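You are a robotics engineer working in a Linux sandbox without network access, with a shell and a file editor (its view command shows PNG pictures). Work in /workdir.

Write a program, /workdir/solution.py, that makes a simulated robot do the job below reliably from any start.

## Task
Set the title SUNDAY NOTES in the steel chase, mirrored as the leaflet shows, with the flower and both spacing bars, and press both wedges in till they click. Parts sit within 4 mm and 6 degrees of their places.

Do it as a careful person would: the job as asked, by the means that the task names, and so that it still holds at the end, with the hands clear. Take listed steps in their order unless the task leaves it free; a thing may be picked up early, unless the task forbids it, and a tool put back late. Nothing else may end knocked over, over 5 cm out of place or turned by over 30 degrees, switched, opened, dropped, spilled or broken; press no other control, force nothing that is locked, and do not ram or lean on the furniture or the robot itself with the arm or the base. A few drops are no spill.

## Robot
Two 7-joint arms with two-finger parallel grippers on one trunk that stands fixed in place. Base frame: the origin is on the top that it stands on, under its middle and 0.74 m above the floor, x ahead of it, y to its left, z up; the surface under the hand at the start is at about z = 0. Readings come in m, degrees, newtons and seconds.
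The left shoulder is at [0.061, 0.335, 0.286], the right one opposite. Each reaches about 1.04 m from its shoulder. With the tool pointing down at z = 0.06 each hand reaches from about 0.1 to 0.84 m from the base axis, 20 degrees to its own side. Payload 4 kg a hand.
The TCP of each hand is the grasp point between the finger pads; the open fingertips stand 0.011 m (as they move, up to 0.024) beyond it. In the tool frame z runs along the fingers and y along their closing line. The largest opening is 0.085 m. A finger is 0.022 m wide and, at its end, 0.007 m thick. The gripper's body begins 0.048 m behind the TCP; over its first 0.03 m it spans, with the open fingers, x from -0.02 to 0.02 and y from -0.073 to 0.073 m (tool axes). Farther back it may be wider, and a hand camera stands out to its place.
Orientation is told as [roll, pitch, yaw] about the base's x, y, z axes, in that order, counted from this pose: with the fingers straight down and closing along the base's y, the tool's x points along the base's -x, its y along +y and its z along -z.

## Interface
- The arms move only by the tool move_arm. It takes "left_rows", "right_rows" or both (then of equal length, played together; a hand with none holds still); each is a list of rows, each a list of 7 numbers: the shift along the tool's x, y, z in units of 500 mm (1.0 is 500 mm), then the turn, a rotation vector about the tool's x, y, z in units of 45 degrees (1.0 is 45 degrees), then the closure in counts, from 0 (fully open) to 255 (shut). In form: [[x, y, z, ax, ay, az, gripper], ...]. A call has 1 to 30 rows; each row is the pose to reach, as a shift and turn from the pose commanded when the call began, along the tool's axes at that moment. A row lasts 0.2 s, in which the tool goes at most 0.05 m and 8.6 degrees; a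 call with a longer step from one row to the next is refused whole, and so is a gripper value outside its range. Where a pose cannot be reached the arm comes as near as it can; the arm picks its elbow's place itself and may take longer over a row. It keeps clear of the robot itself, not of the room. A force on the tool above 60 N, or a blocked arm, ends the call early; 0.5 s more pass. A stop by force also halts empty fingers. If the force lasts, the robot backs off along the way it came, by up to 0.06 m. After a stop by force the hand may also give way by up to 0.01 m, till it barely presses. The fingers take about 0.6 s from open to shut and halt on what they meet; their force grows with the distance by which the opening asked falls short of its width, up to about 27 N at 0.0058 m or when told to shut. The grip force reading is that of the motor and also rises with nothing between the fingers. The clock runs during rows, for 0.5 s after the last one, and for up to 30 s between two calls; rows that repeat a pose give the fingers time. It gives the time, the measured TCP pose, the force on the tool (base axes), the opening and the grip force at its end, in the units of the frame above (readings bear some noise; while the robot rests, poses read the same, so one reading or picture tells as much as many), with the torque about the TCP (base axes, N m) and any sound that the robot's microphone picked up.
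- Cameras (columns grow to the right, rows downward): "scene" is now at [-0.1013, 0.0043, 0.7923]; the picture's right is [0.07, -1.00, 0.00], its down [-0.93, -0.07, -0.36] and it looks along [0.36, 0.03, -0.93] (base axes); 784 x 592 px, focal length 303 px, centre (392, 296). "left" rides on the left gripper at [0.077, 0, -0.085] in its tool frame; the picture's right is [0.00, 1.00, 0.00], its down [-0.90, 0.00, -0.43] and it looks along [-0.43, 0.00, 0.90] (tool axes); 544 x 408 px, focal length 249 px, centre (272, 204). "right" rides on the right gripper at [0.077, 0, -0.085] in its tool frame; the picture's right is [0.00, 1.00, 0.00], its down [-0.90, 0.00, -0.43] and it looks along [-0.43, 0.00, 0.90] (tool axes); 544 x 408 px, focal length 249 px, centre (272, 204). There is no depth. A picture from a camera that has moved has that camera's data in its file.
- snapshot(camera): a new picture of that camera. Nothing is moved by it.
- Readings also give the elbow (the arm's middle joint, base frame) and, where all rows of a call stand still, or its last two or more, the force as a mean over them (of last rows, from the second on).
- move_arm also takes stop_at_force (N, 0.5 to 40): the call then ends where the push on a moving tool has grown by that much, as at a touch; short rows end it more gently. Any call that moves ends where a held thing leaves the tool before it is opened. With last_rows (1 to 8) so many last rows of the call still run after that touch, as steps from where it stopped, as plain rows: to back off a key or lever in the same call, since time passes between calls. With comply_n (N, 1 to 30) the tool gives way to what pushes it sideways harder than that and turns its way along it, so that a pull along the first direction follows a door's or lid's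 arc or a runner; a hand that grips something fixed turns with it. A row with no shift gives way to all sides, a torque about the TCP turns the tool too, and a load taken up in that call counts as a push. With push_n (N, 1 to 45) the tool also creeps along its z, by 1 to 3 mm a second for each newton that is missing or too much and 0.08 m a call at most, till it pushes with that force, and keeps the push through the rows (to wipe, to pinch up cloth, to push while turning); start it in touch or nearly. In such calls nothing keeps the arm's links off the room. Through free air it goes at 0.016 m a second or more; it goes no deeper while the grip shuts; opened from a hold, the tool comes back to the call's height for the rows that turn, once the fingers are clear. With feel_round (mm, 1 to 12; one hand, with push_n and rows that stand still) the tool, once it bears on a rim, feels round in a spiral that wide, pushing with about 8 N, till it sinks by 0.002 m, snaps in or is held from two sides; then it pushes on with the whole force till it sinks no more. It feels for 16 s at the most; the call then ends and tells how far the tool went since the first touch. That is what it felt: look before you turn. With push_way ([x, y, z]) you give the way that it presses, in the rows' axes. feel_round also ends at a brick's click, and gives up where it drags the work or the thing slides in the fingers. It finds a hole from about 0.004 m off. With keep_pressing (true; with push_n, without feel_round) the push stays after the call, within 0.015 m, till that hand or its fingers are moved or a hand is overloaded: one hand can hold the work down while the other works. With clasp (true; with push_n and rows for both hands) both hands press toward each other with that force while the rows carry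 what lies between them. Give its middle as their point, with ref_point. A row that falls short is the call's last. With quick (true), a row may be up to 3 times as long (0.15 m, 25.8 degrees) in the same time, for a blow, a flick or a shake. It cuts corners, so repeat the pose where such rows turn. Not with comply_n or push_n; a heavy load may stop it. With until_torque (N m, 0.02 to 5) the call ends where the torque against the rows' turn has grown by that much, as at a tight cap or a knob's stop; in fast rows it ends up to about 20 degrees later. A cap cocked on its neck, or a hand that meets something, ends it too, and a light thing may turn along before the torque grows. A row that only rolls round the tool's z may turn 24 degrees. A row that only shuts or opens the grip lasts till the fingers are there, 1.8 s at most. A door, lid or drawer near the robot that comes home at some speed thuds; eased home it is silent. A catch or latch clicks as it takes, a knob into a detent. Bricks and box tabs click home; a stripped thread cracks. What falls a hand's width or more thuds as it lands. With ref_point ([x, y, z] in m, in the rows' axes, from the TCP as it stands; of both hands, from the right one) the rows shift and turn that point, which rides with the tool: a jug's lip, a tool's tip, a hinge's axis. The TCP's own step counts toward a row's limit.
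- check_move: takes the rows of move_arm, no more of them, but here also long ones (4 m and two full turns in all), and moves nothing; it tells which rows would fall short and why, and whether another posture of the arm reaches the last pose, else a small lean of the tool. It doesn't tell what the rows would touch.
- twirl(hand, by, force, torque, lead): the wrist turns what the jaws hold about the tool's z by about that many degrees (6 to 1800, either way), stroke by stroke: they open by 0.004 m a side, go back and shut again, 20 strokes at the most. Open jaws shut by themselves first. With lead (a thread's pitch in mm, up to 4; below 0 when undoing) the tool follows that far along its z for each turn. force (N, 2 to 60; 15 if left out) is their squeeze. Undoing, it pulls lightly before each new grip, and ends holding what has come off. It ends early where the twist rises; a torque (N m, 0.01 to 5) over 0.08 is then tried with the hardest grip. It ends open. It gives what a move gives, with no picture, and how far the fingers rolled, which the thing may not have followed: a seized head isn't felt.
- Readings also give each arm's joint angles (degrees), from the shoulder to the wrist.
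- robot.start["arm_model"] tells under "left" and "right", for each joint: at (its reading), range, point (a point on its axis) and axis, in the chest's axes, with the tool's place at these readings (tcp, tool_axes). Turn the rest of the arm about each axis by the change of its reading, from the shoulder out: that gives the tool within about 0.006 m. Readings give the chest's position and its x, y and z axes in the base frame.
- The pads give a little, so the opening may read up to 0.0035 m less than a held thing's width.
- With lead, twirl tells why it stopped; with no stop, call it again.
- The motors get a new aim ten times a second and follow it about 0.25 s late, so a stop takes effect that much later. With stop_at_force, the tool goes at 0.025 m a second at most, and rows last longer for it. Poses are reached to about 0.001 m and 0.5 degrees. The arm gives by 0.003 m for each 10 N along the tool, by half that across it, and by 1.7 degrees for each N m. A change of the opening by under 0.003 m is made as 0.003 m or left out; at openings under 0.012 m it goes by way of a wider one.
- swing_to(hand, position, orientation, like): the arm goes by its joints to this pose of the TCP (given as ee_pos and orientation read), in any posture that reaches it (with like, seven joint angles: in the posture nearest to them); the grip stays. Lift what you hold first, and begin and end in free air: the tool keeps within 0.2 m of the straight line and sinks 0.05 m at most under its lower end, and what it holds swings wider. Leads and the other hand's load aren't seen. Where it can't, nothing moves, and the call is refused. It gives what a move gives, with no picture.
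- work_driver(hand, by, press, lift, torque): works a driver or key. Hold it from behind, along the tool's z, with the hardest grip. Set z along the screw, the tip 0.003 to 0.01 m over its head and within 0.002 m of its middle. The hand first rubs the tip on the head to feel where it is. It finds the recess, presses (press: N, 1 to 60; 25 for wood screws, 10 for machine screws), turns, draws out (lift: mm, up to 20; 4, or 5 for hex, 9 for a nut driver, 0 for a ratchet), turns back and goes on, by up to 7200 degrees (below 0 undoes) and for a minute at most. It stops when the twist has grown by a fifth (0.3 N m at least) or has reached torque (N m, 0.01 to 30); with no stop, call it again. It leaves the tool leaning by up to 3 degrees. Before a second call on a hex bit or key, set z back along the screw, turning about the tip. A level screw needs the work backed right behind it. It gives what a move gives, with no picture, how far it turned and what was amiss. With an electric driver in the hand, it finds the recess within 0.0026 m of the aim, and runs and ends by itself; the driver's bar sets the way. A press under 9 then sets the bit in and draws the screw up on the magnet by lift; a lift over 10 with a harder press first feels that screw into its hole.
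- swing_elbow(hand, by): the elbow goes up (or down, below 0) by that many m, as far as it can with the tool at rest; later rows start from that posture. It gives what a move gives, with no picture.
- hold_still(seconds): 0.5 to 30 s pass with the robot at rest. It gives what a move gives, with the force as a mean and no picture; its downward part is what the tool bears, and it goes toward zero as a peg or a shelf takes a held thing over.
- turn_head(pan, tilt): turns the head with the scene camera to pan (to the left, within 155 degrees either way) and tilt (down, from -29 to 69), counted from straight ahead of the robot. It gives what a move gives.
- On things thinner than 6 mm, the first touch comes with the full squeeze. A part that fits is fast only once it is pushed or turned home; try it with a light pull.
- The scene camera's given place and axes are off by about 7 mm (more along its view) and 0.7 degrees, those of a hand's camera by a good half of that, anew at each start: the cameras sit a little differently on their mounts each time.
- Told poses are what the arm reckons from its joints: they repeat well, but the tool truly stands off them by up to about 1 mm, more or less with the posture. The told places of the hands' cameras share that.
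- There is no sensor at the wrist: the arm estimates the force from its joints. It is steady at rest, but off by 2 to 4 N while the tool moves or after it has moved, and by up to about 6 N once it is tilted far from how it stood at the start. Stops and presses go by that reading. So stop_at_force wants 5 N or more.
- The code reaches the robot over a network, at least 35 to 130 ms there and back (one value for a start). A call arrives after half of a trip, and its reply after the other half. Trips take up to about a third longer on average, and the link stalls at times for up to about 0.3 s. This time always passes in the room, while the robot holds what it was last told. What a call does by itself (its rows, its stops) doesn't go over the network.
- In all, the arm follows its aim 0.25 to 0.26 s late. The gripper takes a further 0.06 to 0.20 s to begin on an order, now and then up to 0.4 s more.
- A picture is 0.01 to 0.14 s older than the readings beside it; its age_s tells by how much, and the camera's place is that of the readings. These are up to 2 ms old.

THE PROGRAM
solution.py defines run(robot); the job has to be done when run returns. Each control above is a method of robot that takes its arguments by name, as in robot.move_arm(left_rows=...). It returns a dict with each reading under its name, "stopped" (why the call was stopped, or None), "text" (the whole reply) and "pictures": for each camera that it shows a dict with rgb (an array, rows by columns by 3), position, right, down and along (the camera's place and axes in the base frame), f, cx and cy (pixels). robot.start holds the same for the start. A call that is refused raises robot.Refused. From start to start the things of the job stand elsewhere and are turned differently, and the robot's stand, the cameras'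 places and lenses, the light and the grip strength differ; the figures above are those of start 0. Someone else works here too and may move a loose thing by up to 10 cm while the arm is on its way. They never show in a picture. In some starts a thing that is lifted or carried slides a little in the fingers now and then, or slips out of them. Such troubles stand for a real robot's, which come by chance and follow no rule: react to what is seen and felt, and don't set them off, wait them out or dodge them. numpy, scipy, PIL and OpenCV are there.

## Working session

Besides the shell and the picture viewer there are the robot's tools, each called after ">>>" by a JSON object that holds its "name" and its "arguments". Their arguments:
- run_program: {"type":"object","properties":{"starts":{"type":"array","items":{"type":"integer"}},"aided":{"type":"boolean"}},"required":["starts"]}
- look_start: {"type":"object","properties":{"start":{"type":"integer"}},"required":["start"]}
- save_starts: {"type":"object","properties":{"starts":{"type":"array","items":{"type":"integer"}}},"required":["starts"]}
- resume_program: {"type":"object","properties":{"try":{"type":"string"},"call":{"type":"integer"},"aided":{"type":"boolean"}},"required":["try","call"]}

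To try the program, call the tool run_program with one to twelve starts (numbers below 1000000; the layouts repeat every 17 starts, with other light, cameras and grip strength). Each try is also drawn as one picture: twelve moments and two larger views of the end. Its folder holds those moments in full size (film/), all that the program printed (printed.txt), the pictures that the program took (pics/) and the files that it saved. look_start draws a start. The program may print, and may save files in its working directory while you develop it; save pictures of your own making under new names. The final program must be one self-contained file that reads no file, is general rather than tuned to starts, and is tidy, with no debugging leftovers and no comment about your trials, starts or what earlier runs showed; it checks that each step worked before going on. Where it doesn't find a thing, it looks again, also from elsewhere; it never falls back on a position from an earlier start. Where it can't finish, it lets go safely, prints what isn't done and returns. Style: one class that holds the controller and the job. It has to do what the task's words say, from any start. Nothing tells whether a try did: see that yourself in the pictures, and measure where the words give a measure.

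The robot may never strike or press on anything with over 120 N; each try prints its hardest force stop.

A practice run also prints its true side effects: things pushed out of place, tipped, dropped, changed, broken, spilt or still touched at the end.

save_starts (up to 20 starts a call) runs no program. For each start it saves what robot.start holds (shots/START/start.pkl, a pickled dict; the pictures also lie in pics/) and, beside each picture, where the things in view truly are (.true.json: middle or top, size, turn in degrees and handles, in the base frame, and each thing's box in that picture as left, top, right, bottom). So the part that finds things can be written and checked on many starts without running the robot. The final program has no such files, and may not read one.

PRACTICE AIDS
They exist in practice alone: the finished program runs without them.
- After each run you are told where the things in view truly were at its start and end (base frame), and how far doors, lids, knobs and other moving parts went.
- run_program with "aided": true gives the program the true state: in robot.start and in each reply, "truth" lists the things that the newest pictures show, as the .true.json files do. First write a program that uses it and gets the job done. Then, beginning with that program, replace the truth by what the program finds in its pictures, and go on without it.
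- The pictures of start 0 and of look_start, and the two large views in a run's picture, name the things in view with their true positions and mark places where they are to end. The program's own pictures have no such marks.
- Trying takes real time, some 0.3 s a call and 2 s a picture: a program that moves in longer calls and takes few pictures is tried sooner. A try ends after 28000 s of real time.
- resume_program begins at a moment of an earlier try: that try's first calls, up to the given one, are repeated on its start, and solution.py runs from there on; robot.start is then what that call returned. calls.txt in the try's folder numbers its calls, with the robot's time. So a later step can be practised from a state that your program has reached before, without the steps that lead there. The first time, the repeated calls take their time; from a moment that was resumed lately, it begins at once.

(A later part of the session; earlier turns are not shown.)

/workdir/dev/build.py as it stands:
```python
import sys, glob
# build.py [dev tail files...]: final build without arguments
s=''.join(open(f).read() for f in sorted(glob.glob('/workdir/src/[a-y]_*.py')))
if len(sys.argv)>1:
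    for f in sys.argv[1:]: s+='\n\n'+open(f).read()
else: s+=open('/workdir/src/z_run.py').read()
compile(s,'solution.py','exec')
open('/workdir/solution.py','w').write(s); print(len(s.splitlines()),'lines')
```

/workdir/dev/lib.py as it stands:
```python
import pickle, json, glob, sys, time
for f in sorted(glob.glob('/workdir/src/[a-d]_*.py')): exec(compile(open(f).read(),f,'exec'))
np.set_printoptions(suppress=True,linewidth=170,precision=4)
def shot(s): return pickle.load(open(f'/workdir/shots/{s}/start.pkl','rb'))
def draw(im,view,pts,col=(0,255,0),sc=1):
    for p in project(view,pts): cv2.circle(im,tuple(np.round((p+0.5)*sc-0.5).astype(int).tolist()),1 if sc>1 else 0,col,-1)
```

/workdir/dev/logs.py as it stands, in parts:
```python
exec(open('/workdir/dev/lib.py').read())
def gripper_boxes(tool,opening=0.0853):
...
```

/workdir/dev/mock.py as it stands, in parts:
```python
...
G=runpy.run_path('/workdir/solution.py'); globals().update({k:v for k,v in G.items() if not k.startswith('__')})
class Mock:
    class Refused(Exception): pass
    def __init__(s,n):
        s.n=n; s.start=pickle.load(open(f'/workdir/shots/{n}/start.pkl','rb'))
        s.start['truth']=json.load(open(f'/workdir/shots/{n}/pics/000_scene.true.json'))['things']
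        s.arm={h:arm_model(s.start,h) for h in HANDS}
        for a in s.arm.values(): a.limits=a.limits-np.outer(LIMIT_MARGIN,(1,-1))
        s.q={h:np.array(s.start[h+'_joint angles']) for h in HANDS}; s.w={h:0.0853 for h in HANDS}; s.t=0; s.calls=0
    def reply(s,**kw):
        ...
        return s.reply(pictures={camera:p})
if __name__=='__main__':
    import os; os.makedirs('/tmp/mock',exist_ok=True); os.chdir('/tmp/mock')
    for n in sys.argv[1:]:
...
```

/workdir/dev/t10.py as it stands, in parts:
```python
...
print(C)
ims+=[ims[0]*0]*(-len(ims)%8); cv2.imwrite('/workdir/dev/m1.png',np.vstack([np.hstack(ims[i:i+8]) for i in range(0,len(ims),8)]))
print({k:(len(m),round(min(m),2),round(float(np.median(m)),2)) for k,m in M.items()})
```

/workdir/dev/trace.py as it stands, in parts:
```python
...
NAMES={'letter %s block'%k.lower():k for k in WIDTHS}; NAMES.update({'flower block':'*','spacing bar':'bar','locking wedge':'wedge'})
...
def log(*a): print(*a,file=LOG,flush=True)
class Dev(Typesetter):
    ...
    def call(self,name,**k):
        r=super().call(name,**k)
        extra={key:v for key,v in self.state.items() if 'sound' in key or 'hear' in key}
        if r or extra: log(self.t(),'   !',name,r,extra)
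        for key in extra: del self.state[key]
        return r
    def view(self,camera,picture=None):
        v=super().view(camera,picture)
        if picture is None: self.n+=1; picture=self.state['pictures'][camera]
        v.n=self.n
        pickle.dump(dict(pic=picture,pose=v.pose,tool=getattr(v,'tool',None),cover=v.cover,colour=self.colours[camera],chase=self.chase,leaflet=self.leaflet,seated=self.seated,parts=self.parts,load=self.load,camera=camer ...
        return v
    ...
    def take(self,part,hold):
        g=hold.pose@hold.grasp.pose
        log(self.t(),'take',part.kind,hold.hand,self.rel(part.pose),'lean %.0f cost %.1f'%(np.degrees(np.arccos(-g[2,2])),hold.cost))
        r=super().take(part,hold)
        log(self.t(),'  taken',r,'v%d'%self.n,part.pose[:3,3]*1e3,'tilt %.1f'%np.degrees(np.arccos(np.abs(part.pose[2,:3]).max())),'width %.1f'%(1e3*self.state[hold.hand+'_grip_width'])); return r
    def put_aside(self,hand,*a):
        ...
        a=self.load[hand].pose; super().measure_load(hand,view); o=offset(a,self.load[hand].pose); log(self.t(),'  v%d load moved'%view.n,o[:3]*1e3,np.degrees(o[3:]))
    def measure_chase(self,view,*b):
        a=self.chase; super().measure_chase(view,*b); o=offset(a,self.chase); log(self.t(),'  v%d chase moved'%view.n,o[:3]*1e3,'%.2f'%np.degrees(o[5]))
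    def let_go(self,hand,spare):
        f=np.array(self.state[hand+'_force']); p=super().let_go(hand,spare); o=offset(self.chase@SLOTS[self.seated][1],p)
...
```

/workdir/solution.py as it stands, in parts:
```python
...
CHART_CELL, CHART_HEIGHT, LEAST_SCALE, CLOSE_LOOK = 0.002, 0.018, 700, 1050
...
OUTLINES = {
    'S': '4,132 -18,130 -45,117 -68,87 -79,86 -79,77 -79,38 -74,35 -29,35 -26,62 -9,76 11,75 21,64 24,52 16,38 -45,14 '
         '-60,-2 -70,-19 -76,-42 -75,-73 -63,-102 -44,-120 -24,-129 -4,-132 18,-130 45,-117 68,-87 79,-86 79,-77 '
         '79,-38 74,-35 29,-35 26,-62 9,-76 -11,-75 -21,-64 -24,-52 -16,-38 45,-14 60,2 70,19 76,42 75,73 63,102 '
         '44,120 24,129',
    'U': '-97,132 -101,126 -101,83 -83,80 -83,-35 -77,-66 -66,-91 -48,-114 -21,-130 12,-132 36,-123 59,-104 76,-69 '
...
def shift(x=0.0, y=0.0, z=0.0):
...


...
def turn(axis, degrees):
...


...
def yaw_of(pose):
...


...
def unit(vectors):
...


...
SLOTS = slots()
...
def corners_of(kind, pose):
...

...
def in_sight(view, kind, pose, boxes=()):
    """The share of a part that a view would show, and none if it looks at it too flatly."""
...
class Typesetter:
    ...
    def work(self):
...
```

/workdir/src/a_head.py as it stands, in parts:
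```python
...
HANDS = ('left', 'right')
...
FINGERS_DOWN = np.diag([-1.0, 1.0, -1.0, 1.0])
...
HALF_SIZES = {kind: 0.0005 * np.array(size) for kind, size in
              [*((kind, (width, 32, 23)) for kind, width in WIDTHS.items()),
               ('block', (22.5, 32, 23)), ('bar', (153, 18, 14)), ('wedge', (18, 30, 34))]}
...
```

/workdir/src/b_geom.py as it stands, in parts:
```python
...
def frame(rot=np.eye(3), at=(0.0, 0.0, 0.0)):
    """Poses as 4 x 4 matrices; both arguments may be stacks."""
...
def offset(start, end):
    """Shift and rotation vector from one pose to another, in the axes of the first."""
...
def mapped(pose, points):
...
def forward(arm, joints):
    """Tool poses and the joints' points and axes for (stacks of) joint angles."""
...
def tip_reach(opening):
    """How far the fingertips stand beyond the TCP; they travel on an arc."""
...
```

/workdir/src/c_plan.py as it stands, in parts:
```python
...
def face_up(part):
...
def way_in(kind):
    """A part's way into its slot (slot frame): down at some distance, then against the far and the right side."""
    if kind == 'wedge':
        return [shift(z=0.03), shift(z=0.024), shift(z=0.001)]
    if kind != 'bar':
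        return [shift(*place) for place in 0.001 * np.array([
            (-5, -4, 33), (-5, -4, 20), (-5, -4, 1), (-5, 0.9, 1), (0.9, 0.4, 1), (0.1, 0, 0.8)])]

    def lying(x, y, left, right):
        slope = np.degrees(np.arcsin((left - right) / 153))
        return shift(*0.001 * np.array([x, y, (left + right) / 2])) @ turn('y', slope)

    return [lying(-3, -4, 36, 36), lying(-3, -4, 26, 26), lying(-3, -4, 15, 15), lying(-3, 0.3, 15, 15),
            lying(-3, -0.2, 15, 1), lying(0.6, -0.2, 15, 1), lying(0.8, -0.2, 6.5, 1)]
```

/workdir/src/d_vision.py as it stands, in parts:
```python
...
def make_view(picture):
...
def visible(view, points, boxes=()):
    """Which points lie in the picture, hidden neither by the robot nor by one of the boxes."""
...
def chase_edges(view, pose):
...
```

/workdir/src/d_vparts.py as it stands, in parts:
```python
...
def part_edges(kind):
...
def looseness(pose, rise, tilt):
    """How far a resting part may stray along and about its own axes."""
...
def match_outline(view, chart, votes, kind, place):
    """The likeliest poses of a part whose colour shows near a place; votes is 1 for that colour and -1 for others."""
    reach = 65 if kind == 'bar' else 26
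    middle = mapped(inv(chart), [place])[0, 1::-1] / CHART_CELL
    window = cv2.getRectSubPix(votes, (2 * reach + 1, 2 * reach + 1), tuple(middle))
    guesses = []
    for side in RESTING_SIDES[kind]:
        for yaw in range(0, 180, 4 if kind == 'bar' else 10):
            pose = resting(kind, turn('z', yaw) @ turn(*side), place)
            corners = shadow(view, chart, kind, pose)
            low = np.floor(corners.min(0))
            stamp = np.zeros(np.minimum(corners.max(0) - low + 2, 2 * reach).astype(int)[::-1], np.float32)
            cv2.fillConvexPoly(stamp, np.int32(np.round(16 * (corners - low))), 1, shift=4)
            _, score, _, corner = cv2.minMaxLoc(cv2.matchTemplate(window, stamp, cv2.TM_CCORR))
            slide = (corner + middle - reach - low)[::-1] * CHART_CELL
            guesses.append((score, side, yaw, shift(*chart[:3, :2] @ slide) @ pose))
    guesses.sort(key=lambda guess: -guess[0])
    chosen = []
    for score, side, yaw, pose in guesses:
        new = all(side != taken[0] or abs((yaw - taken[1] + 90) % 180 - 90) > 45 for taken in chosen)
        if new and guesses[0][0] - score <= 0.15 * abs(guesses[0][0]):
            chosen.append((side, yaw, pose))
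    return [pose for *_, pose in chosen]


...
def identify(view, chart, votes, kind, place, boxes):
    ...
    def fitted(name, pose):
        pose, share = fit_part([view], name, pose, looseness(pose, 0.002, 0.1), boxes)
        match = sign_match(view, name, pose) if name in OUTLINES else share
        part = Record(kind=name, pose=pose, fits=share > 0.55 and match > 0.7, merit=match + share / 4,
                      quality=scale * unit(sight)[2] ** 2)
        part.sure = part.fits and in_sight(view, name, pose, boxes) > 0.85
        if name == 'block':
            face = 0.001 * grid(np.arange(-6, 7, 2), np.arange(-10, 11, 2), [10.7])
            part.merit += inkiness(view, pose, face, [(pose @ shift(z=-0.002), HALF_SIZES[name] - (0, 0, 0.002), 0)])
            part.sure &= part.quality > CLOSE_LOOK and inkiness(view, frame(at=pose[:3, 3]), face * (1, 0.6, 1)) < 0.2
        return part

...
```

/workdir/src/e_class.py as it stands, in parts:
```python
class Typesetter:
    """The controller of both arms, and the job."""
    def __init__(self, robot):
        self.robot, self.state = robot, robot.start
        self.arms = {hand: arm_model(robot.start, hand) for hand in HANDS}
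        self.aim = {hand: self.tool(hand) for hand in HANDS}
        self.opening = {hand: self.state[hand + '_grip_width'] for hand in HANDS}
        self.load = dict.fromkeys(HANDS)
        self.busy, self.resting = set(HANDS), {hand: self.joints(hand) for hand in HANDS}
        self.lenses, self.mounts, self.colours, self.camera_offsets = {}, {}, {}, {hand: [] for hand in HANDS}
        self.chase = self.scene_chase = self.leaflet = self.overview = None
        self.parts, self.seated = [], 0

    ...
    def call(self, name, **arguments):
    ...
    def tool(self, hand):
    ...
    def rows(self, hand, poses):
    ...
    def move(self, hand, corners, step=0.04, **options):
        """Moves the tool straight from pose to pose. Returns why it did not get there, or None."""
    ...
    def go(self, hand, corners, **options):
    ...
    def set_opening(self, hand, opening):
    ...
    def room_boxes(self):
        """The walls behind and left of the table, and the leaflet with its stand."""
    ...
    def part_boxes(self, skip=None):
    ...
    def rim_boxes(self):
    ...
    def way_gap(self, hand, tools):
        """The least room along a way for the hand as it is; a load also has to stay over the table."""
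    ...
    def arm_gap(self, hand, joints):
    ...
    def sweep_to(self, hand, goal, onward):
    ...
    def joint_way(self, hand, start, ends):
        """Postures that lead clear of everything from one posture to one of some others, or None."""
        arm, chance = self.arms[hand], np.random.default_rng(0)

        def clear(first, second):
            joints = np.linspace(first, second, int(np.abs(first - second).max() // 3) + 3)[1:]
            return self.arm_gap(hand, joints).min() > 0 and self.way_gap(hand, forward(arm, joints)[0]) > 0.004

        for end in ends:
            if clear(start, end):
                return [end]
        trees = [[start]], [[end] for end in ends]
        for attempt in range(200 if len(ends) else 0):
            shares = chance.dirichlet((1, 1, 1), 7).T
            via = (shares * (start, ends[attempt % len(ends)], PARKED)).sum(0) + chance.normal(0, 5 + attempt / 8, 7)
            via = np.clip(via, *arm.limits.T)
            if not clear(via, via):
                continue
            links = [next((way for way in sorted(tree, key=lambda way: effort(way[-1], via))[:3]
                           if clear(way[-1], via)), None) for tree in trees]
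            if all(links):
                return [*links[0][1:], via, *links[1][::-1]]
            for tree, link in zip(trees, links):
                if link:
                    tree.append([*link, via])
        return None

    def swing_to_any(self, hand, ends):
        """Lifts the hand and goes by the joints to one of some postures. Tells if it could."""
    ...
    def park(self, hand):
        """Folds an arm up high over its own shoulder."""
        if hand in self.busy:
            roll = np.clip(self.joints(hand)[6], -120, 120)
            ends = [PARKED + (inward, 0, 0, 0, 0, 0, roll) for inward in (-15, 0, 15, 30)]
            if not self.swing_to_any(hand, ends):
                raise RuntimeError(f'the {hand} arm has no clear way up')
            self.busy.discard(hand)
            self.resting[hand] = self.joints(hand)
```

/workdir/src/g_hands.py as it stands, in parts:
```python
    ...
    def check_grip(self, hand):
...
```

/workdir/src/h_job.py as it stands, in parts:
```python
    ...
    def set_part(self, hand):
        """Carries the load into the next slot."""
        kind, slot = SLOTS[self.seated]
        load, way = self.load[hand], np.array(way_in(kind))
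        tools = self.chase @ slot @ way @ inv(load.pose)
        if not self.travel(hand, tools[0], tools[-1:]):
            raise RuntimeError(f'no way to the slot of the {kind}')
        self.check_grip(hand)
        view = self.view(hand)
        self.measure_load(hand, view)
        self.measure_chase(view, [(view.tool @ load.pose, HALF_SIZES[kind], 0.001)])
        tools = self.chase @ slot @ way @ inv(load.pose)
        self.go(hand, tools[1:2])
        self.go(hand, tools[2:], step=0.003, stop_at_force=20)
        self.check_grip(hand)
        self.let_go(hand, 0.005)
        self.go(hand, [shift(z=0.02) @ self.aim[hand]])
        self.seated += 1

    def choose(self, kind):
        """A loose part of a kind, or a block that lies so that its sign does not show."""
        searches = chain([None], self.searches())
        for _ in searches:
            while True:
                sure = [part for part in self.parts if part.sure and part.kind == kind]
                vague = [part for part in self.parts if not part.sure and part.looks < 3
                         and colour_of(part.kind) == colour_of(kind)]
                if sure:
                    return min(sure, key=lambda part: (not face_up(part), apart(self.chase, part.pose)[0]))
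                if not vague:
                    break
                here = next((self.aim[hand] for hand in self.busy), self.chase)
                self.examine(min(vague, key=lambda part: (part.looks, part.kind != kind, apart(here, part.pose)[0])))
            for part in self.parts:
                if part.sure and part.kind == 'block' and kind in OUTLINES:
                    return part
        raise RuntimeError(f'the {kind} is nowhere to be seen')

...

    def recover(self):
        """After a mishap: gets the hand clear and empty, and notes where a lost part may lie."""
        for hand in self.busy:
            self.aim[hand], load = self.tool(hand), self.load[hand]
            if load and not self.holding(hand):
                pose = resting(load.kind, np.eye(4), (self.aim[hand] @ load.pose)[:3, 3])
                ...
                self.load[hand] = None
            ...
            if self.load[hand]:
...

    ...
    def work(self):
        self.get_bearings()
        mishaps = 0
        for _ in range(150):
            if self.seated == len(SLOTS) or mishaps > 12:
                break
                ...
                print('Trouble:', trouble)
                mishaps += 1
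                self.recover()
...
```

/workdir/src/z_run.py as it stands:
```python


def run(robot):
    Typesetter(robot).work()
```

>>> {"name": "run_program", "arguments": {"starts": [9]}}

```text
start 9: the program ran to its end; ended at 21 s after 9 calls; force stops 0; side effects: none; picture: runs/013_start9/film.png
truly, at the start (base frame, m): letter s block middle [0.238, -0.361, 0.017], turned 5.0 degrees; letter u block middle [0.305, -0.041, 0.016], turned 49.0 degrees; letter n block middle [0.229, -0.189, 0.012], turned -111.0 degrees; letter d block middle [0.196, 0.051, 0.012], turned -126.0 degrees; letter a block middle [0.297, 0.156, 0.017], turned 99.0 degrees; letter y block middle [0.445, -0.19, 0.012], turned 90.0 degrees; spacing bar middle [0.239, 0.366, 0.007], turned -167.0 degrees; letter n block middle [0.476, 0.257, 0.012], turned -86.0 degrees; letter o block middle [0.496, -0.052, 0.012], turned 13.0 degrees; letter t block middle [0.408, -0.09, 0.012], turned -4.0 degrees; letter e block middle [0.44, -0.031, 0.012], turned -126.0 degrees; letter s block middle [0.176, -0.106, 0.012], turned -13.0 degrees; flower block middle [0.497, -0.231, 0.012], turned -59.0 degrees; spacing bar middle [0.539, -0.33, 0.007], turned 135.0 degrees; locking wedge middle [0.114, 0.0, 0.009], turned 26.0 degrees; locking wedge middle [0.452, 0.078, 0.009], turned 179.0 degrees
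truly, at the end (base frame, m): letter s block middle [0.238, -0.361, 0.017], turned 5.0 degrees; letter u block middle [0.305, -0.041, 0.016], turned 49.0 degrees; letter n block middle [0.229, -0.189, 0.012], turned -111.0 degrees; letter d block middle [0.196, 0.051, 0.012], turned -126.0 degrees; letter a block middle [0.297, 0.156, 0.017], turned 99.0 degrees; letter y block middle [0.445, -0.19, 0.012], turned 90.0 degrees; spacing bar middle [0.239, 0.366, 0.007], turned -167.0 degrees; letter n block middle [0.476, 0.257, 0.012], turned -86.0 degrees; letter o block middle [0.496, -0.052, 0.012], turned 13.0 degrees; letter t block middle [0.408, -0.09, 0.012], turned -4.0 degrees; letter e block middle [0.44, -0.031, 0.012], turned -126.0 degrees; letter s block middle [0.176, -0.106, 0.012], turned -13.0 degrees; flower block middle [0.497, -0.231, 0.012], turned -59.0 degrees; spacing bar middle [0.539, -0.33, 0.007], turned 135.0 degrees; locking wedge middle [0.114, 0.0, 0.009], turned 26.0 degrees; locking wedge middle [0.452, 0.078, 0.009], turned 179.0 degrees
)
    ~~~~~~~~~~~~^^
  File "solution.py", line 1418, in advance
    self.rearrange(part)
    ~~~~~~~~~~~~~~^^^^^^
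  File "solution.py", line 1350, in rearrange
    if self.take(part, hold):
       ~~~~~~~~~^^^^^^^^^^^^
  File "solution.py", line 1503, in take
    r=super().take(part,hold)
  File "solution.py", line 1231, in take
    self.go(hand, [self.aim[hand]] * (abs(self.state[hand + '_grip_width'] - hold.opening) > 0.003))
                  ~~~~~~~~~~~~~~~~~^~~~~~~~~~~~~~~~~~~~~~~~~~~~~~~~~~~~~~~~~~~~~~~~~~~~~~~~~~~~~~~~
TypeError: can't multiply sequence by non-int of type 'numpy.bool'

seated 0 time   20 pictures 2 cpu 6
```

```bash
cd /workdir && python - <<'E'
s=open('src/g_hands.py').read()
s=s.replace("""        self.go(hand, [self.aim[hand]] * (abs(self.state[hand + '_grip_width'] - hold.opening) > 0.003))
""","")
open('src/g_hands.py','w').write(s)
E
python dev/build.py dev/trace.py; wc -l src/*; cat runs/013_start9/trace.txt | head -8
```

```text
1520 lines
   61 src/a_head.py
   31 src/a_headglyphs.py
  199 src/b_geom.py
  112 src/c_plan.py
  186 src/d_vision.py
  228 src/d_vparts.py
  261 src/e_class.py
  115 src/f_see.py
  124 src/g_hands.py
  152 src/h_job.py
    4 src/z_run.py
 1473 total
   4   swing left 4 s
   9   swing right 5 s
  15   v2 chase moved [ 0.  -0.1  0.1] -0.02
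  15   v1: wedge? wedge? block? block? block? block? block? block? block? block? block? block? block? block? bar? bar?
  15   v2: wedge? wedge? block? block? O block? T E block? U block? block? A block? bar? bar?
  15 take U left [-9.2  0.9 14.4] lean 1 cost 0.3
Traceback (most recent call last):
  File "solution.py", line 1519, in run
```

>>> {"name": "run_program", "arguments": {"starts": [9], "aided": true}}

```text
start 9: the program ran to its end; ended at 220 s after 156 calls; force stops 0; side effects: none; picture: runs/014_start9/film.png
truly, at the start (base frame, m): letter s block middle [0.238, -0.361, 0.017], turned 5.0 degrees; letter u block middle [0.305, -0.041, 0.016], turned 49.0 degrees; letter n block middle [0.229, -0.189, 0.012], turned -111.0 degrees; letter d block middle [0.196, 0.051, 0.012], turned -126.0 degrees; letter a block middle [0.297, 0.156, 0.017], turned 99.0 degrees; letter y block middle [0.445, -0.19, 0.012], turned 90.0 degrees; spacing bar middle [0.239, 0.366, 0.007], turned -167.0 degrees; letter n block middle [0.476, 0.257, 0.012], turned -86.0 degrees; letter o block middle [0.496, -0.052, 0.012], turned 13.0 degrees; letter t block middle [0.408, -0.09, 0.012], turned -4.0 degrees; letter e block middle [0.44, -0.031, 0.012], turned -126.0 degrees; letter s block middle [0.176, -0.106, 0.012], turned -13.0 degrees; flower block middle [0.497, -0.231, 0.012], turned -59.0 degrees; spacing bar middle [0.539, -0.33, 0.007], turned 135.0 degrees; locking wedge middle [0.114, 0.0, 0.009], turned 26.0 degrees; locking wedge middle [0.452, 0.078, 0.009], turned 179.0 degrees
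truly, at the end (base frame, m): letter s block middle [0.238, -0.361, 0.017], turned 5.0 degrees; letter u block middle [0.339, -0.097, 0.016], turned -90.0 degrees; letter n block middle [0.339, -0.073, 0.016], turned -90.0 degrees; letter d block middle [0.339, -0.05, 0.016], turned -90.0 degrees; letter a block middle [0.34, -0.026, 0.016], turned -90.0 degrees; letter y block middle [0.339, -0.002, 0.016], turned -89.0 degrees; spacing bar middle [0.239, 0.366, 0.007], turned -167.0 degrees; letter n block middle [0.476, 0.257, 0.012], turned -86.0 degrees; letter o block middle [0.496, -0.052, 0.012], turned 13.0 degrees; letter t block middle [0.408, -0.09, 0.012], turned -4.0 degrees; letter e block middle [0.44, -0.031, 0.012], turned -126.0 degrees; letter s block middle [0.34, -0.118, 0.016], turned 90.0 degrees; flower block middle [0.497, -0.231, 0.012], turned -59.0 degrees; spacing bar middle [0.539, -0.33, 0.007], turned 135.0 degrees; locking wedge middle [0.114, 0.0, 0.009], turned 26.0 degrees; locking wedge middle [0.452, 0.078, 0.009], turned 179.0 degrees
Trouble: the right arm has no clear way up
Trouble: the right arm has no clear way up
Trouble: the right arm has no clear way up
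Trouble: the right arm has no clear way up
Trouble: the right arm has no clear way up
Trouble: the right arm has no clear way up
Trouble: the right arm has no clear way up
Trouble: the right arm has no clear way up
Trouble: the right arm has no clear way up
Trouble: the right arm has no clear way up
Trouble: the right arm has no clear way up
Trouble: the right arm has no clear way up
Trouble: the right arm has no clear way up
Traceback (most recent call last):
  File "solution.py", line 1518, in run
    try: d.work()
         ~~~~~~^^
  File "solution.py", line 1469, in work
    self.park(hand)
    ~~~~~~~~~^^^^^^
  File "solution.py", line 1076, in park
    raise RuntimeError(f'the {hand} arm has no clear way up')
RuntimeError: the right arm has no clear way up

seated 6 time  220 pictures 26 cpu 39
```

```bash
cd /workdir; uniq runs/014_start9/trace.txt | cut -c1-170
```

```text
   4   swing left 4 s
   9   swing right 5 s
  15   v2 chase moved [ 0. -0. -0.] -0.01
  15   v1: wedge? wedge? block? block? block? block? block? block? block? block? block? block? block? bar? bar?
  15   v2: wedge? wedge? block? O block? block? T E block? U block? block? A bar? bar?
  15 take U left [-9.3  0.7 14.3] lean 1 cost 0.3
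  21   v3: wedge wedge? block? O block? block? T E block? U block? block? A bar? bar?
  28   taken True v4 [305.7 -41.6  15.7] tilt 0.0 width 22.8
  35   put aside [ -25.  -125.    11.5]
  35 examine U [ -25.  -125.    11.5] 0
  37   v5: wedge wedge? block? O block? block? T E N D S A bar? bar? U
  37 take S left [  56.  -128.8   11.2] lean 1 cost 0.2
  40   v6: wedge wedge? block? O block? block? T E N D S A bar? bar? U S
  46   taken True v7 [ 175.9 -106.2   12.5] tilt 0.0 width 32.1
  51   v8 load moved [-0.3  0.  -0.4] [ 0.2  0.9 -0. ]
  51   v8 chase moved [1.  0.5 0.1] -0.02
  57   let go [-0.7  0.   0.3] [-0.1  0.1 -0.2] force [-3.7  1.   0.6]
  58 take U left [ -26.  -125.6   11.9] lean 3 cost 0.2
  61   v9: wedge wedge block? O block? block? T E N D A bar? bar? U S
  67   taken True v10 [179.4 -26.6  12. ] tilt 0.0 width 32.1
  75   v11 load moved [ 1.   0.2 -0.9] [-0. -1.  0.]
  75   v11 chase moved [-0.   0.1  0.2] -0.12
  81   let go [0.4 0.  0.8] [ 0.2 -0.1  0.2] force [-1.6  0.2 -1.1]
  82 take N left [141.3 -75.8   9.2] lean 2 cost 0.3
  85   v12: wedge wedge block? O block? block? T E N D A bar? bar? S
  91   taken True v13 [ 228.3 -190.5   12.4] tilt 6.6 width 32.1
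  93   v14 load moved [ 0.2  0.3 -0.2] [ 0.   3.7 -0. ]
  93   v14 chase moved [-1.5 -0.1  0.2] 0.11
 100   let go [0.5 0.2 0.1] [ 0.  -0.2 -0.1] force [-0.1  1.5  0.3]
 100 take D left [-101.  -108.8   10.5] lean 22 cost 0.9
 104   v15: wedge wedge block? O block? block? T E D A bar? bar? S block?
 111   taken True v16 [196.3  50.2  12.7] tilt 0.0 width 32.1
 114   v17 load moved [ 0.1  0.3 -1.2] [ 0.3 -0.4  0.1]
 114   v17 chase moved [0.3 0.2 0.1] 0.04
 119   let go [ 0.6 -0.3  0.6] [-0.   0.1  0.3] force [-2.4  0.7 -0.7]
 120 take A left [-210.3   -7.5   12.3] lean 22 cost 0.9
 122   v18: wedge wedge block? O block? N T E A bar? bar? S block?
 128   taken True v19 [297.3 155.8  16.9] tilt 0.0 width 32.1
 136   v20 load moved [0.6 0.3 0.1] [ 0.3 -1.2 -0.1]
 136   v20 chase moved [0.7 0.2 0.2] 0.15
 142   let go [0.6 0.5 0.7] [-0.2 -0.1  0.2] force [-0.9 -0.3  0.4]
 143 examine block [138.7 137.2  12.6] 0
 146   v21: wedge wedge block? O Y N T E bar? bar? S block?
 146 take Y left [140.8 139.5  12.7] lean 1 cost 0.2
 149   v22: wedge wedge * O Y N T E bar? bar? S block?
 156   taken True v23 [ 444.7 -190.8   11.7] tilt 0.0 width 32.1
 162   v24 load moved [ 0.7  0.2 -0.1] [ 0.1 -1.4 -0. ]
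 162   v24 chase moved [-0.8 -0.5 -0.4] -0.27
 168   let go [-0.1  0.   0.6] [-0.1 -0.2  0.1] force [-2.3  1.2  0.8]
 169 examine bar [-413.5  -73.4   10.7] 0
 175   swing left 5 s
 182   v25: wedge wedge * O N T E bar bar? S block?
 182 take bar right [-417.7  -63.    12.4] lean 7 cost 0.3
 193   v26: wedge wedge * O N T E bar bar? S block?
 193   taken False v26 [239.3 366.1   8.5] tilt 1.3 width 30.4
 193 take bar left [-416.3  -65.8    7.7] lean 11 cost 2.0
 193 TROUBLE RuntimeError: the right arm has no clear way up ['advance', 'take', 'take', 'travel', 'park']
 195 take bar left [-416.3  -65.8    7.7] lean 11 cost 2.0
 195 TROUBLE RuntimeError: the right arm has no clear way up ['advance', 'take', 'take', 'travel', 'park']
 197 take bar left [-416.3  -65.8    7.7] lean 11 cost 2.0
 197 TROUBLE RuntimeError: the right arm has no clear way up ['advance', 'take', 'take', 'travel', 'park']
 199 take bar left [-416.3  -65.8    7.7] lean 11 cost 2.0
 199 TROUBLE RuntimeError: the right arm has no clear way up ['advance', 'take', 'take', 'travel', 'park']
 201 take bar left [-416.3  -65.8    7.7] lean 11 cost 2.0
 201 TROUBLE RuntimeError: the right arm has no clear way up ['advance', 'take', 'take', 'travel', 'park']
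 203 take bar left [-416.3  -65.8    7.7] lean 11 cost 2.0
 203 TROUBLE RuntimeError: the right arm has no clear way up ['advance', 'take', 'take', 'travel', 'park']
 205 take bar left [-416.3  -65.8    7.7] lean 11 cost 2.0
 205 TROUBLE RuntimeError: the right arm has no clear way up ['advance', 'take', 'take', 'travel', 'park']
 207 take bar left [-416.3  -65.8    7.7] lean 11 cost 2.0
 207 TROUBLE RuntimeError: the right arm has no clear way up ['advance', 'take', 'take', 'travel', 'park']
 209 take bar left [-416.3  -65.8    7.7] lean 11 cost 2.0
 209 TROUBLE RuntimeError: the right arm has no clear way up ['advance', 'take', 'take', 'travel', 'park']
 211 take bar left [-416.3  -65.8    7.7] lean 11 cost 2.0
 211 TROUBLE RuntimeError: the right arm has no clear way up ['advance', 'take', 'take', 'travel', 'park']
 213 take bar left [-416.3  -65.8    7.7] lean 11 cost 2.0
 213 TROUBLE RuntimeError: the right arm has no clear way up ['advance', 'take', 'take', 'travel', 'park']
 215 take bar left [-416.3  -65.8    7.7] lean 11 cost 2.0
 215 TROUBLE RuntimeError: the right arm has no clear way up ['advance', 'take', 'take', 'travel', 'park']
 218 take bar left [-416.3  -65.8    7.7] lean 11 cost 2.0
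 218 TROUBLE RuntimeError: the right arm has no clear way up ['advance', 'take', 'take', 'travel', 'park']
Traceback (most recent call last):
  File "solution.py", line 1518, in run
    try: d.work()
         ~~~~~~^^
  File "solution.py", line 1469, in work
    self.park(hand)
    ~~~~~~~~~^^^^^^
  File "solution.py", line 1076, in park
    raise RuntimeError(f'the {hand} arm has no clear way up')
RuntimeError: the right arm has no clear way up
```

```bash
cd /workdir && cat > dev/replay.py <<'E'
exec(open('/workdir/dev/lib.py').read())
def loadview(run,n):
    f=glob.glob(f'/workdir/runs/{run:03d}_*/v{n:03d}.pkl')[0]; e=pickle.load(open(f,'rb'))
    v=make_view(e['pic']); v.pose=e['pose']; v.tool=e['tool']; v.cover=e['cover']; v.logs=v.logs-e['colour']; v.e=e; return v
def overlay(v,items=(),chase=None,sc=1):
    im=cv2.resize(v.e['pic']['rgb'][...,::-1].copy(),None,fx=sc,fy=sc,interpolation=cv2.INTER_CUBIC)
    for kind,pose in items:
        for n,p,w in part_edges(kind)(v,pose):
            q=mapped(pose,p); s=visible(v,q); draw(im,v,q[s],(0,255,0),sc); draw(im,v,q[~s],(255,0,255),sc)
    if chase is not None:
        for n,p,w in chase_edges(v,chase): draw(im,v,mapped(chase,p),(0,255,255),sc)
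    return im
def tile(ims,cols,out='/workdir/dev/m1.png'):
    H=max(i.shape[0] for i in ims); W=max(i.shape[1] for i in ims); ims=[cv2.copyMakeBorder(i,0,H-i.shape[0],0,W-i.shape[1],0) for i in ims]
    ims+=[ims[0]*0]*(-len(ims)%cols); cv2.imwrite(out,np.vstack([np.hstack(ims[i:i+cols]) for i in range(0,len(ims),cols)]))
if __name__=='__main__' and sys.argv[0].endswith('replay.py'):
    run=int(sys.argv[1]); ims=[]
    for n in sys.argv[2:]:
        v=loadview(run,int(n)); items=[(p.kind,p.pose) for p in v.e['parts']]
        l=v.e['load'].get(v.e['camera'])
        if l: items.append((l.kind,v.tool@l.pose))
        im=overlay(v,items,v.e['chase']); cv2.putText(im,'v'+n,(3,14),0,0.5,(0,255,255)); ims.append(im)
    tile(ims,min(3,len(ims)))
E
python dev/replay.py 14 24 25 26
```

```text
(no output)
```

View /workdir/dev/m1.png

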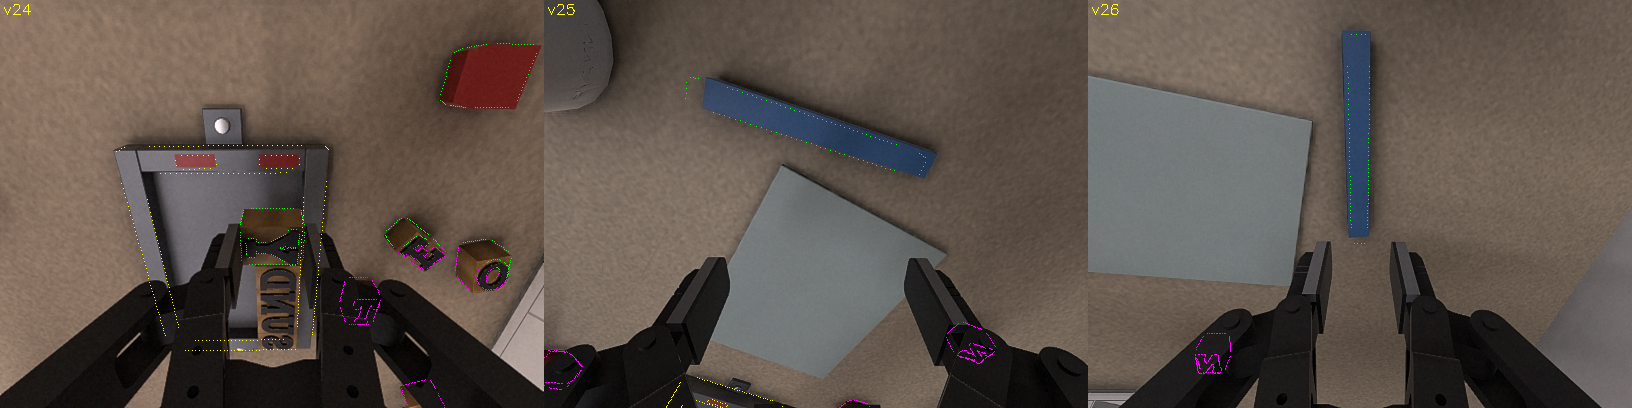

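```bash
cd /workdir && cat > dev/t12.py <<'E'
exec(open('/workdir/dev/replay.py').read())
v=loadview(int(sys.argv[1]),int(sys.argv[2]))
_f=fit_part
def fit_part(*a,**k):
    r=_f(*a,**k); print(a[1],r[0][2,:3].round(2),(r[0][:3,3]*1e3).round(1),round(yaw_of(r[0])),round(r[1],2)); return r
exec(open('/workdir/src/e_class.py').read()); d=Typesetter.__new__(Typesetter); d.chase=v.e['chase']; d.leaflet=v.e['leaflet']
ps=find_parts(v,d.chase,d.room_boxes(),[Record(kind=k,pose=d.chase@s) for k,s in SLOTS[:v.e['seated']]])
for p in ps: print('->',p.kind,p.sure,p.pose[2,:3].round(2),(p.pose[:3,3]*1e3).round(1),round(p.quality),round(getattr(p,'merit',0),2))
tile([overlay(v,[(p.kind,p.pose) for p in ps],sc=2)],1)
E
python dev/t12.py 14 25
cat > dev/mock2.py <<'E'
# planner test with oracle vision: python dev/mock2.py start...   (uses src/*.py + dev/trace.py)
import sys, os, glob
src=''.join(open(f).read() for f in sorted(glob.glob('/workdir/src/[a-y]_*.py')))
exec(compile(src,'solution.py','exec'))
m=open('/workdir/dev/mock.py').read(); exec(m[m.index('class Mock'):m.index("if __name__")])
import pickle, json, time
VERBOSE=os.environ.get('V')
def world(n):
    things={}
    for s in range(n%17,57,17):
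        for f in glob.glob(f'/workdir/shots/{s}/pics/*.true.json'):
            for t in json.load(open(f))['things']:
                if t['name'] in NAMES: things[tuple(np.round(t['centre'][:2],2))]=t
    W=[]
    for t in things.values():
        k=NAMES[t['name']]; P=shift(*t['centre'])@turn('z',t['yaw'])@turn('y',90 if t['tilt']>60 else 0)@turn('x',t['tilt'] if t['tilt']<60 else 0)
        if all(norm(w.pose[:3,3]-P[:3,3])>0.015 for w in W): W.append(Record(kind=k,pose=P))
    return W
def find_parts(view,chase,boxes,known=()):
    out=[]
    for w in WORLD:
        if any(norm(k.pose[:3,3]-w.pose[:3,3])<0.008 for k in known): continue
        sight=view.pose[:3,3]-w.pose[:3,3]; scale=view.f/norm(sight)
        if visible(view,corners_of(w.kind,w.pose),boxes).mean()<0.5 or unit(sight)[2]<0.4: continue
        q=scale*unit(sight)[2]**2 if scale>LEAST_SCALE else 0; sure=q>0 and in_sight(view,w.kind,w.pose,boxes)>0.85; k=w.kind
        if k in OUTLINES and w.pose[2,2]<0.7: k='block'; sure&=q>CLOSE_LOOK
        elif k in OUTLINES and not sure: k='block'
        out.append(Record(kind=k,pose=w.pose.copy(),sure=sure,quality=q))
    return out
def fit_part(views,kind,pose,sigma,boxes=(),starts=None):
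    return pose,1.0
def find_chase(view,f=find_chase):
    global CH
    if CH is None: CH=f(view)
    return CH
os.makedirs('/tmp/mock',exist_ok=True)
for n in map(int,sys.argv[1:]):
    os.makedirs(f'/tmp/mock/{n}',exist_ok=True); os.chdir(f'/tmp/mock/{n}')
    exec(open('/workdir/dev/trace.py').read().replace("pickle.dump(","(lambda *a:0)(").replace("open('v%03d.pkl'%self.n,'wb')","0")); WORLD=world(n); CH=None
    class Oracle(Dev):
        def measure_chase(s,*a): pass
        def measure_load(s,*a): pass
        def verify(s,*a): return True
        def holding(s,h): return True
        def press_wedge(s,*a): pass
        def take(s,part,hold):
            r=super().take(part,hold)
            if r:
                s.held=min(WORLD,key=lambda w:norm(w.pose[:3,3]-part.pose[:3,3])); WORLD[:]=[w for w in WORLD if w is not s.held]; s.rel0=inv(part.pose)@s.held.pose
            return r
        def let_go(s,hand,spare):
            p=super().let_go(hand,spare); s.held.pose=p@s.rel0; WORLD.append(s.held); return p
    from collections import Counter
    missing=Counter(k for k,_ in SLOTS)-Counter(w.kind for w in WORLD)
    r=Mock(n); d=Oracle(r); t=time.time()
    try: d.work()
    except Exception: log(traceback.format_exc()); print(traceback.format_exc()[-400:])
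    T=open('trace.txt').read()
    print('start',n,'seated',d.seated,'sim %.0f s, %d calls, %d pics, cpu %.0f s'%(r.t,r.calls,d.n,time.time()-t),'aside',T.count('put aside'),'swings',T.count('swing'),'trouble',T.count('TROUBLE'),dict(missing) or '',flush=True)
E
python dev/mock2.py 9 2>&1 | uniq -c | tail
```

```text
bar [-0.02  0.99 -0.12] [242.  367.6  13.2] 12 0.89
-> bar True [-0.02  0.99 -0.12] [242.  367.6  13.2] 1487 1.11
      1 <string>:32: RuntimeWarning: invalid value encountered in arccos
      1 start 9 seated 16 sim 435 s, 323 calls, 63 pics, cpu 19 s aside 3 swings 8 trouble 0 
```

```bash
cd /workdir && python - <<'E'
s=open('src/d_vparts.py').read()
s=s.replace("<= 0.15 * abs(guesses[0][0])","<= 0.4 * abs(guesses[0][0])")
s=s.replace("        if name == 'block':\n","        part.merit += 0.15 * (name == 'bar' and face_up(part))\n        if name == 'block':\n")
open('src/d_vparts.py','w').write(s)
s=open('src/e_class.py').read()
s=s.replace("""        arm, chance = self.arms[hand], np.random.default_rng(0)
""","""        arm, chance = self.arms[hand], np.random.default_rng(self.mishaps)
        arm_room = min(0, self.arm_gap(hand, start) - 0.003)
        hand_room = min(0.004, self.way_gap(hand, forward(arm, start)[0]) - 0.002)
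""").replace("return self.arm_gap(hand, joints).min() > 0 and self.way_gap(hand, forward(arm, joints)[0]) > 0.004","return self.arm_gap(hand, joints).min() > arm_room and self.way_gap(hand, forward(arm, joints)[0]) > hand_room")
s=s.replace("self.parts, self.seated = [], 0","self.parts, self.seated, self.mishaps = [], 0, 0")
s=s.replace("""            if not self.swing_to_any(hand, ends):
                raise""","""            middle = shift(0.4, self.arms[hand].points[1, 1] / 2, 0.2) @ turn('z', yaw_of(self.aim[hand] @ FINGERS_DOWN))
            if not (self.swing_to_any(hand, ends)
                    or self.sweep_to(hand, middle @ FINGERS_DOWN, ()) and self.swing_to_any(hand, ends)):
                raise""")
open('src/e_class.py','w').write(s)
s=open('src/c_plan.py').read()
s=s.replace("(-5, 0.9, 1), (0.9, 0.4, 1), (0.1, 0, 0.8)","(-5, 1.2, 1), (1.8, 0.5, 1), (0.5, 0.2, 0.8)")
open('src/c_plan.py','w').write(s)
s=open('src/h_job.py').read()
a=s.index("        self.go(hand, tools[2:], step=0.003"); b=s.index("    def choose(")
s=s[:a]+'''        stopped = self.move(hand, tools[2:], step=0.003, stop_at_force=20)
        if stopped and kind != 'wedge':
            raise RuntimeError(stopped)
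        self.check_grip(hand)
        self.let_go(hand, 0.005)
        if kind == 'wedge':
            self.press_wedge(hand, slot)
        self.go(hand, [tools[0] @ shift(z=-0.012)])
        self.verify(hand, kind, slot)
        self.seated += 1

    def press_wedge(self, hand, slot):
        top = self.chase @ slot @ shift(z=HALF_SIZES['wedge'][2])
        tool = frame(self.aim[hand][:3, :3], top[:3, 3]) @ shift(z=-tip_reach(0.012))
        self.go(hand, [shift(z=0.025) @ tool])
        self.set_opening(hand, 0)
        self.move(hand, [shift(z=-0.002) @ tool], step=0.002, stop_at_force=8)
        for force in (15, 25, 35):
            self.call('move_arm', **self.rows(hand, [self.aim[hand]] * 6), push_n=force)
            self.aim[hand] = self.tool(hand)
        self.opening[hand] = 0.035

    def verify(self, hand, kind, slot):
        view = self.view(hand)
        self.measure_chase(view, [(self.chase @ slot, HALF_SIZES[kind], 0)])
        pose = self.chase @ slot
        pose, share = fit_part([view], kind, pose, looseness(pose, 0.002, 0.05), self.part_boxes() + self.rim_boxes())
        return offset(self.chase @ slot, pose), share

'''+s[b:]
s=s.replace("        mishaps = 0\n","").replace("or mishaps > 12","or self.mishaps > 12").replace("                mishaps += 1","                self.mishaps += 1")
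open('src/h_job.py','w').write(s)
s=open('dev/trace.py').read()
s=s.replace("    def recover(self):","""    def verify(self,*a):
        r=super().verify(*a); log(self.t(),'  verify',r[0][:3]*1e3,np.degrees(r[0][3:]),round(r[1],2)); return r
    def recover(self):""")
s=s.replace("        if r or extra:","        if 'push_n' in k or (self.seated>13 and 'stop_at_force' in k): h=[x for x in HANDS if x+'_rows' in k][0]; log(self.t(),'   push',k.get('push_n'),'z %.1f'%(1e3*self.state[h+'_ee_pos'][2]),np.array(self.state[h+'_force']),[x for x in self.state if x not in self.robot.start],self.state['text'][-150:] if 'push_n' in k else '')\n        if r or extra:")
s=s.replace("np.arccos(-g[2,2])","np.arccos(min(1,-g[2,2]))").replace("np.arccos(np.abs(part.pose[2,:3]).max())","np.arccos(min(1,np.abs(part.pose[2,:3]).max()))")
s=s.replace("    def measure_chase(self,view,*b):\n        a=self.chase; super().measure_chase(view,*b); o=offset(a,self.chase); log(","    def measure_chase(self,view,*b):\n        a=self.chase; super().measure_chase(view,*b); o=offset(a,self.chase)\n        if norm(o[:3])>0.001: log(")
open('dev/trace.py','w').write(s)
E
python dev/build.py dev/trace.py; python dev/t12.py 14 25 | tail -1
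(python dev/mock2.py 0 1 2 3 4 5 6 7 > /tmp/ma.txt 2>&1 &) ; (python dev/mock2.py 8 10 11 12 13 14 15 16 > /tmp/mb.txt 2>&1 &)
```

```text
1551 lines
-> bar True [-0.02 -0.08  1.  ] [239.5 366.2   8.1] 1487 1.4
```

>>> {"name": "run_program", "arguments": {"starts": [9], "aided": true}}

```text
start 9: the program ran to its end; ended at 299 s after 232 calls; force stops 0; side effects: none; picture: runs/015_start9/film.png
truly, at the start (base frame, m): letter s block middle [0.238, -0.361, 0.017], turned 5.0 degrees; letter u block middle [0.305, -0.041, 0.016], turned 49.0 degrees; letter n block middle [0.229, -0.189, 0.012], turned -111.0 degrees; letter d block middle [0.196, 0.051, 0.012], turned -126.0 degrees; letter a block middle [0.297, 0.156, 0.017], turned 99.0 degrees; letter y block middle [0.445, -0.19, 0.012], turned 90.0 degrees; spacing bar middle [0.239, 0.366, 0.007], turned -167.0 degrees; letter n block middle [0.476, 0.257, 0.012], turned -86.0 degrees; letter o block middle [0.496, -0.052, 0.012], turned 13.0 degrees; letter t block middle [0.408, -0.09, 0.012], turned -4.0 degrees; letter e block middle [0.44, -0.031, 0.012], turned -126.0 degrees; letter s block middle [0.176, -0.106, 0.012], turned -13.0 degrees; flower block middle [0.497, -0.231, 0.012], turned -59.0 degrees; spacing bar middle [0.539, -0.33, 0.007], turned 135.0 degrees; locking wedge middle [0.114, 0.0, 0.009], turned 26.0 degrees; locking wedge middle [0.452, 0.078, 0.009], turned 179.0 degrees
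truly, at the end (base frame, m): letter s block middle [0.238, -0.361, 0.017], turned 5.0 degrees; letter u block middle [0.34, -0.097, 0.016], turned -90.0 degrees; letter n block middle [0.339, -0.073, 0.016], turned -90.0 degrees; letter d block middle [0.34, -0.05, 0.016], turned -90.0 degrees; letter a block middle [0.34, -0.027, 0.016], turned -90.0 degrees; letter y block middle [0.34, -0.004, 0.016], turned -90.0 degrees; spacing bar middle [0.18, -0.148, 0.007], turned -90.0 degrees; letter n block middle [0.476, 0.257, 0.012], turned -86.0 degrees; letter o block middle [0.496, -0.052, 0.012], turned 13.0 degrees; letter t block middle [0.408, -0.09, 0.012], turned -4.0 degrees; letter e block middle [0.44, -0.031, 0.012], turned -126.0 degrees; letter s block middle [0.34, -0.118, 0.016], turned 90.0 degrees; flower block middle [0.497, -0.231, 0.012], turned -59.0 degrees; spacing bar middle [0.551, -0.319, 0.007], turned 132.0 degrees; locking wedge middle [0.114, 0.0, 0.009], turned 26.0 degrees; locking wedge middle [0.452, 0.078, 0.009], turned 179.0 degrees
Trouble: stopped in row 8 (left hand): the held thing left the tool; the commanded pose is now the measured one
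Trouble: stopped in row 12 (left hand): the force on the tool changed by as much as was asked; the commanded pose now lies on the row's line, as far along as the tool got
Trouble: the bar is not in the left hand
Trouble: the bar is not in the left hand
Trouble: no hand can take the bar
Trouble: no hand can take the bar
Trouble: no hand can take the bar
Trouble: no hand can take the bar
Trouble: no hand can take the bar
Trouble: no hand can take the bar
Trouble: no hand can take the bar
Trouble: no hand can take the bar
Trouble: no hand can take the bar
seated 6 time  299 pictures 45 cpu 31
```

```bash
cd /workdir; grep -v "v[0-9]*:" runs/015_start9/trace.txt | uniq | cut -c1-260 | sed -n '/bar/,$p' | head -90; grep verify runs/015_start9/trace.txt | head -6
```

```text
 187 examine bar [-413.9  -74.    10.9] 0
 193   swing left 5 s
 200 take bar left [-416.5  -66.4    7.5] lean 12 cost 2.0
 207   swing right 5 s
 224   taken True v36 [238.9 366.4  11.6] tilt 2.2 width 18.1
 227   v37 load moved [ 1.4  0.4 -0.2] [-0.   2.1  0.1]
 231    ! move_arm stopped in row 12 (left hand): the force on the tool changed by as much as was asked; the commanded pose now lies on the row's line, as far along as the tool got {}
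 231 TROUBLE RuntimeError: stopped in row 12 (left hand): the force on the tool changed by as much as was asked; the commanded pose now lies on the row's line, as far along as the tool got ['advance', 'set_part']
 238    ! move_arm stopped in row 4 (left hand): the force on the tool changed by as much as was asked; the commanded pose now lies on the row's line, as far along as the tool got {}
 240   put aside [ 100. -125.    7.]
 240 examine bar [ 100. -125.    7.] 0
 244 take bar left [  97.5 -125.3    7.6] lean 1 cost 0.2
 253 TROUBLE RuntimeError: the bar is not in the left hand ['advance', 'take', 'take', 'check_grip']
 256 examine bar [  99.3 -125.4    9.1] 0
 259 examine bar [282.  237.   11.1] 0
 263 take bar left [280.3 233.3   8.1] lean 9 cost 0.4
 273 TROUBLE RuntimeError: the bar is not in the left hand ['advance', 'take', 'take', 'check_grip']
 275 examine bar [281.3 233.9   9.1] 0
 278 TROUBLE RuntimeError: no hand can take the bar ['advance', 'rearrange']
 280 TROUBLE RuntimeError: no hand can take the bar ['advance', 'rearrange']
 282 TROUBLE RuntimeError: no hand can take the bar ['advance', 'rearrange']
 283 TROUBLE RuntimeError: no hand can take the bar ['advance', 'rearrange']
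 285 TROUBLE RuntimeError: no hand can take the bar ['advance', 'rearrange']
 286 TROUBLE RuntimeError: no hand can take the bar ['advance', 'rearrange']
 288 TROUBLE RuntimeError: no hand can take the bar ['advance', 'rearrange']
 290 TROUBLE RuntimeError: no hand can take the bar ['advance', 'rearrange']
 291 TROUBLE RuntimeError: no hand can take the bar ['advance', 'rearrange']
 299   swing left 5 s
  58   verify [ 2.9 -0.1 -0.6] [ 1.5  1.9 -0.7] 0.94
  99   verify [-2.9  0.3 -0.2] [ 2.5 -1.1  0. ] 0.81
 118   verify [-0.8  0.1  1.1] [ 2.2 -3.9 -0.6] 0.85
 137   verify [1.4 0.  1. ] [ 0.9 -8.8  0.8] 0.88
 160   verify [-0.5  0.1  1.7] [ 0.6  1.  -0.1] 0.9
 187   verify [0.4 0.4 0.5] [ 2.5 -2.   1.4] 0.89
```

```bash
cd /workdir; grep "chase moved\|TROUBLE.*left the" runs/015_start9/trace.txt | cut -c1-100; grep "v[0-9]*:" runs/015_start9/trace.txt | tail -8 | cut -c1-12 | tr '\n' ' '; cat /tmp/ma.txt /tmp/mb.txt | uniq -c | cut -c1-200; python dev/replay.py 15 9 35 36 37 39 40
```

```text
  51   v8 chase moved [1.4 0.8 0.2] -0.05
  58   v9 chase moved [-4.1 -0.3  0.3] 0.04
  70 TROUBLE RuntimeError: stopped in row 8 (left hand): the held thing left the tool; the commanded
  99   v16 chase moved [ 2.6 -0.1  0.4] 0.02
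 200   v34:   218   v35:   244   v38:   248   v39:   259   v41:   263   v42:   267   v43:   278   v45:        1 start 0 seated 16 sim 492 s, 354 calls, 69 pics, cpu 27 s aside 4 swings 8 trouble 0 
     13 Trouble: no way to the wedge
      1 start 1 seated 14 sim 349 s, 260 calls, 51 pics, cpu 83 s aside 0 swings 4 trouble 13 
     13 Trouble: no way to the Y
      1 start 8 seated 5 sim 219 s, 154 calls, 31 pics, cpu 23 s aside 2 swings 6 trouble 13 
     13 Trouble: no way to the E
      1 start 10 seated 10 sim 300 s, 218 calls, 42 pics, cpu 16 s aside 1 swings 6 trouble 13 
      1 start 11 seated 4 sim 438 s, 413 calls, 169 pics, cpu 54 s aside 2 swings 6 trouble 0 {'E': 1}
      1 start 12 seated 16 sim 480 s, 343 calls, 66 pics, cpu 23 s aside 4 swings 7 trouble 0 
```

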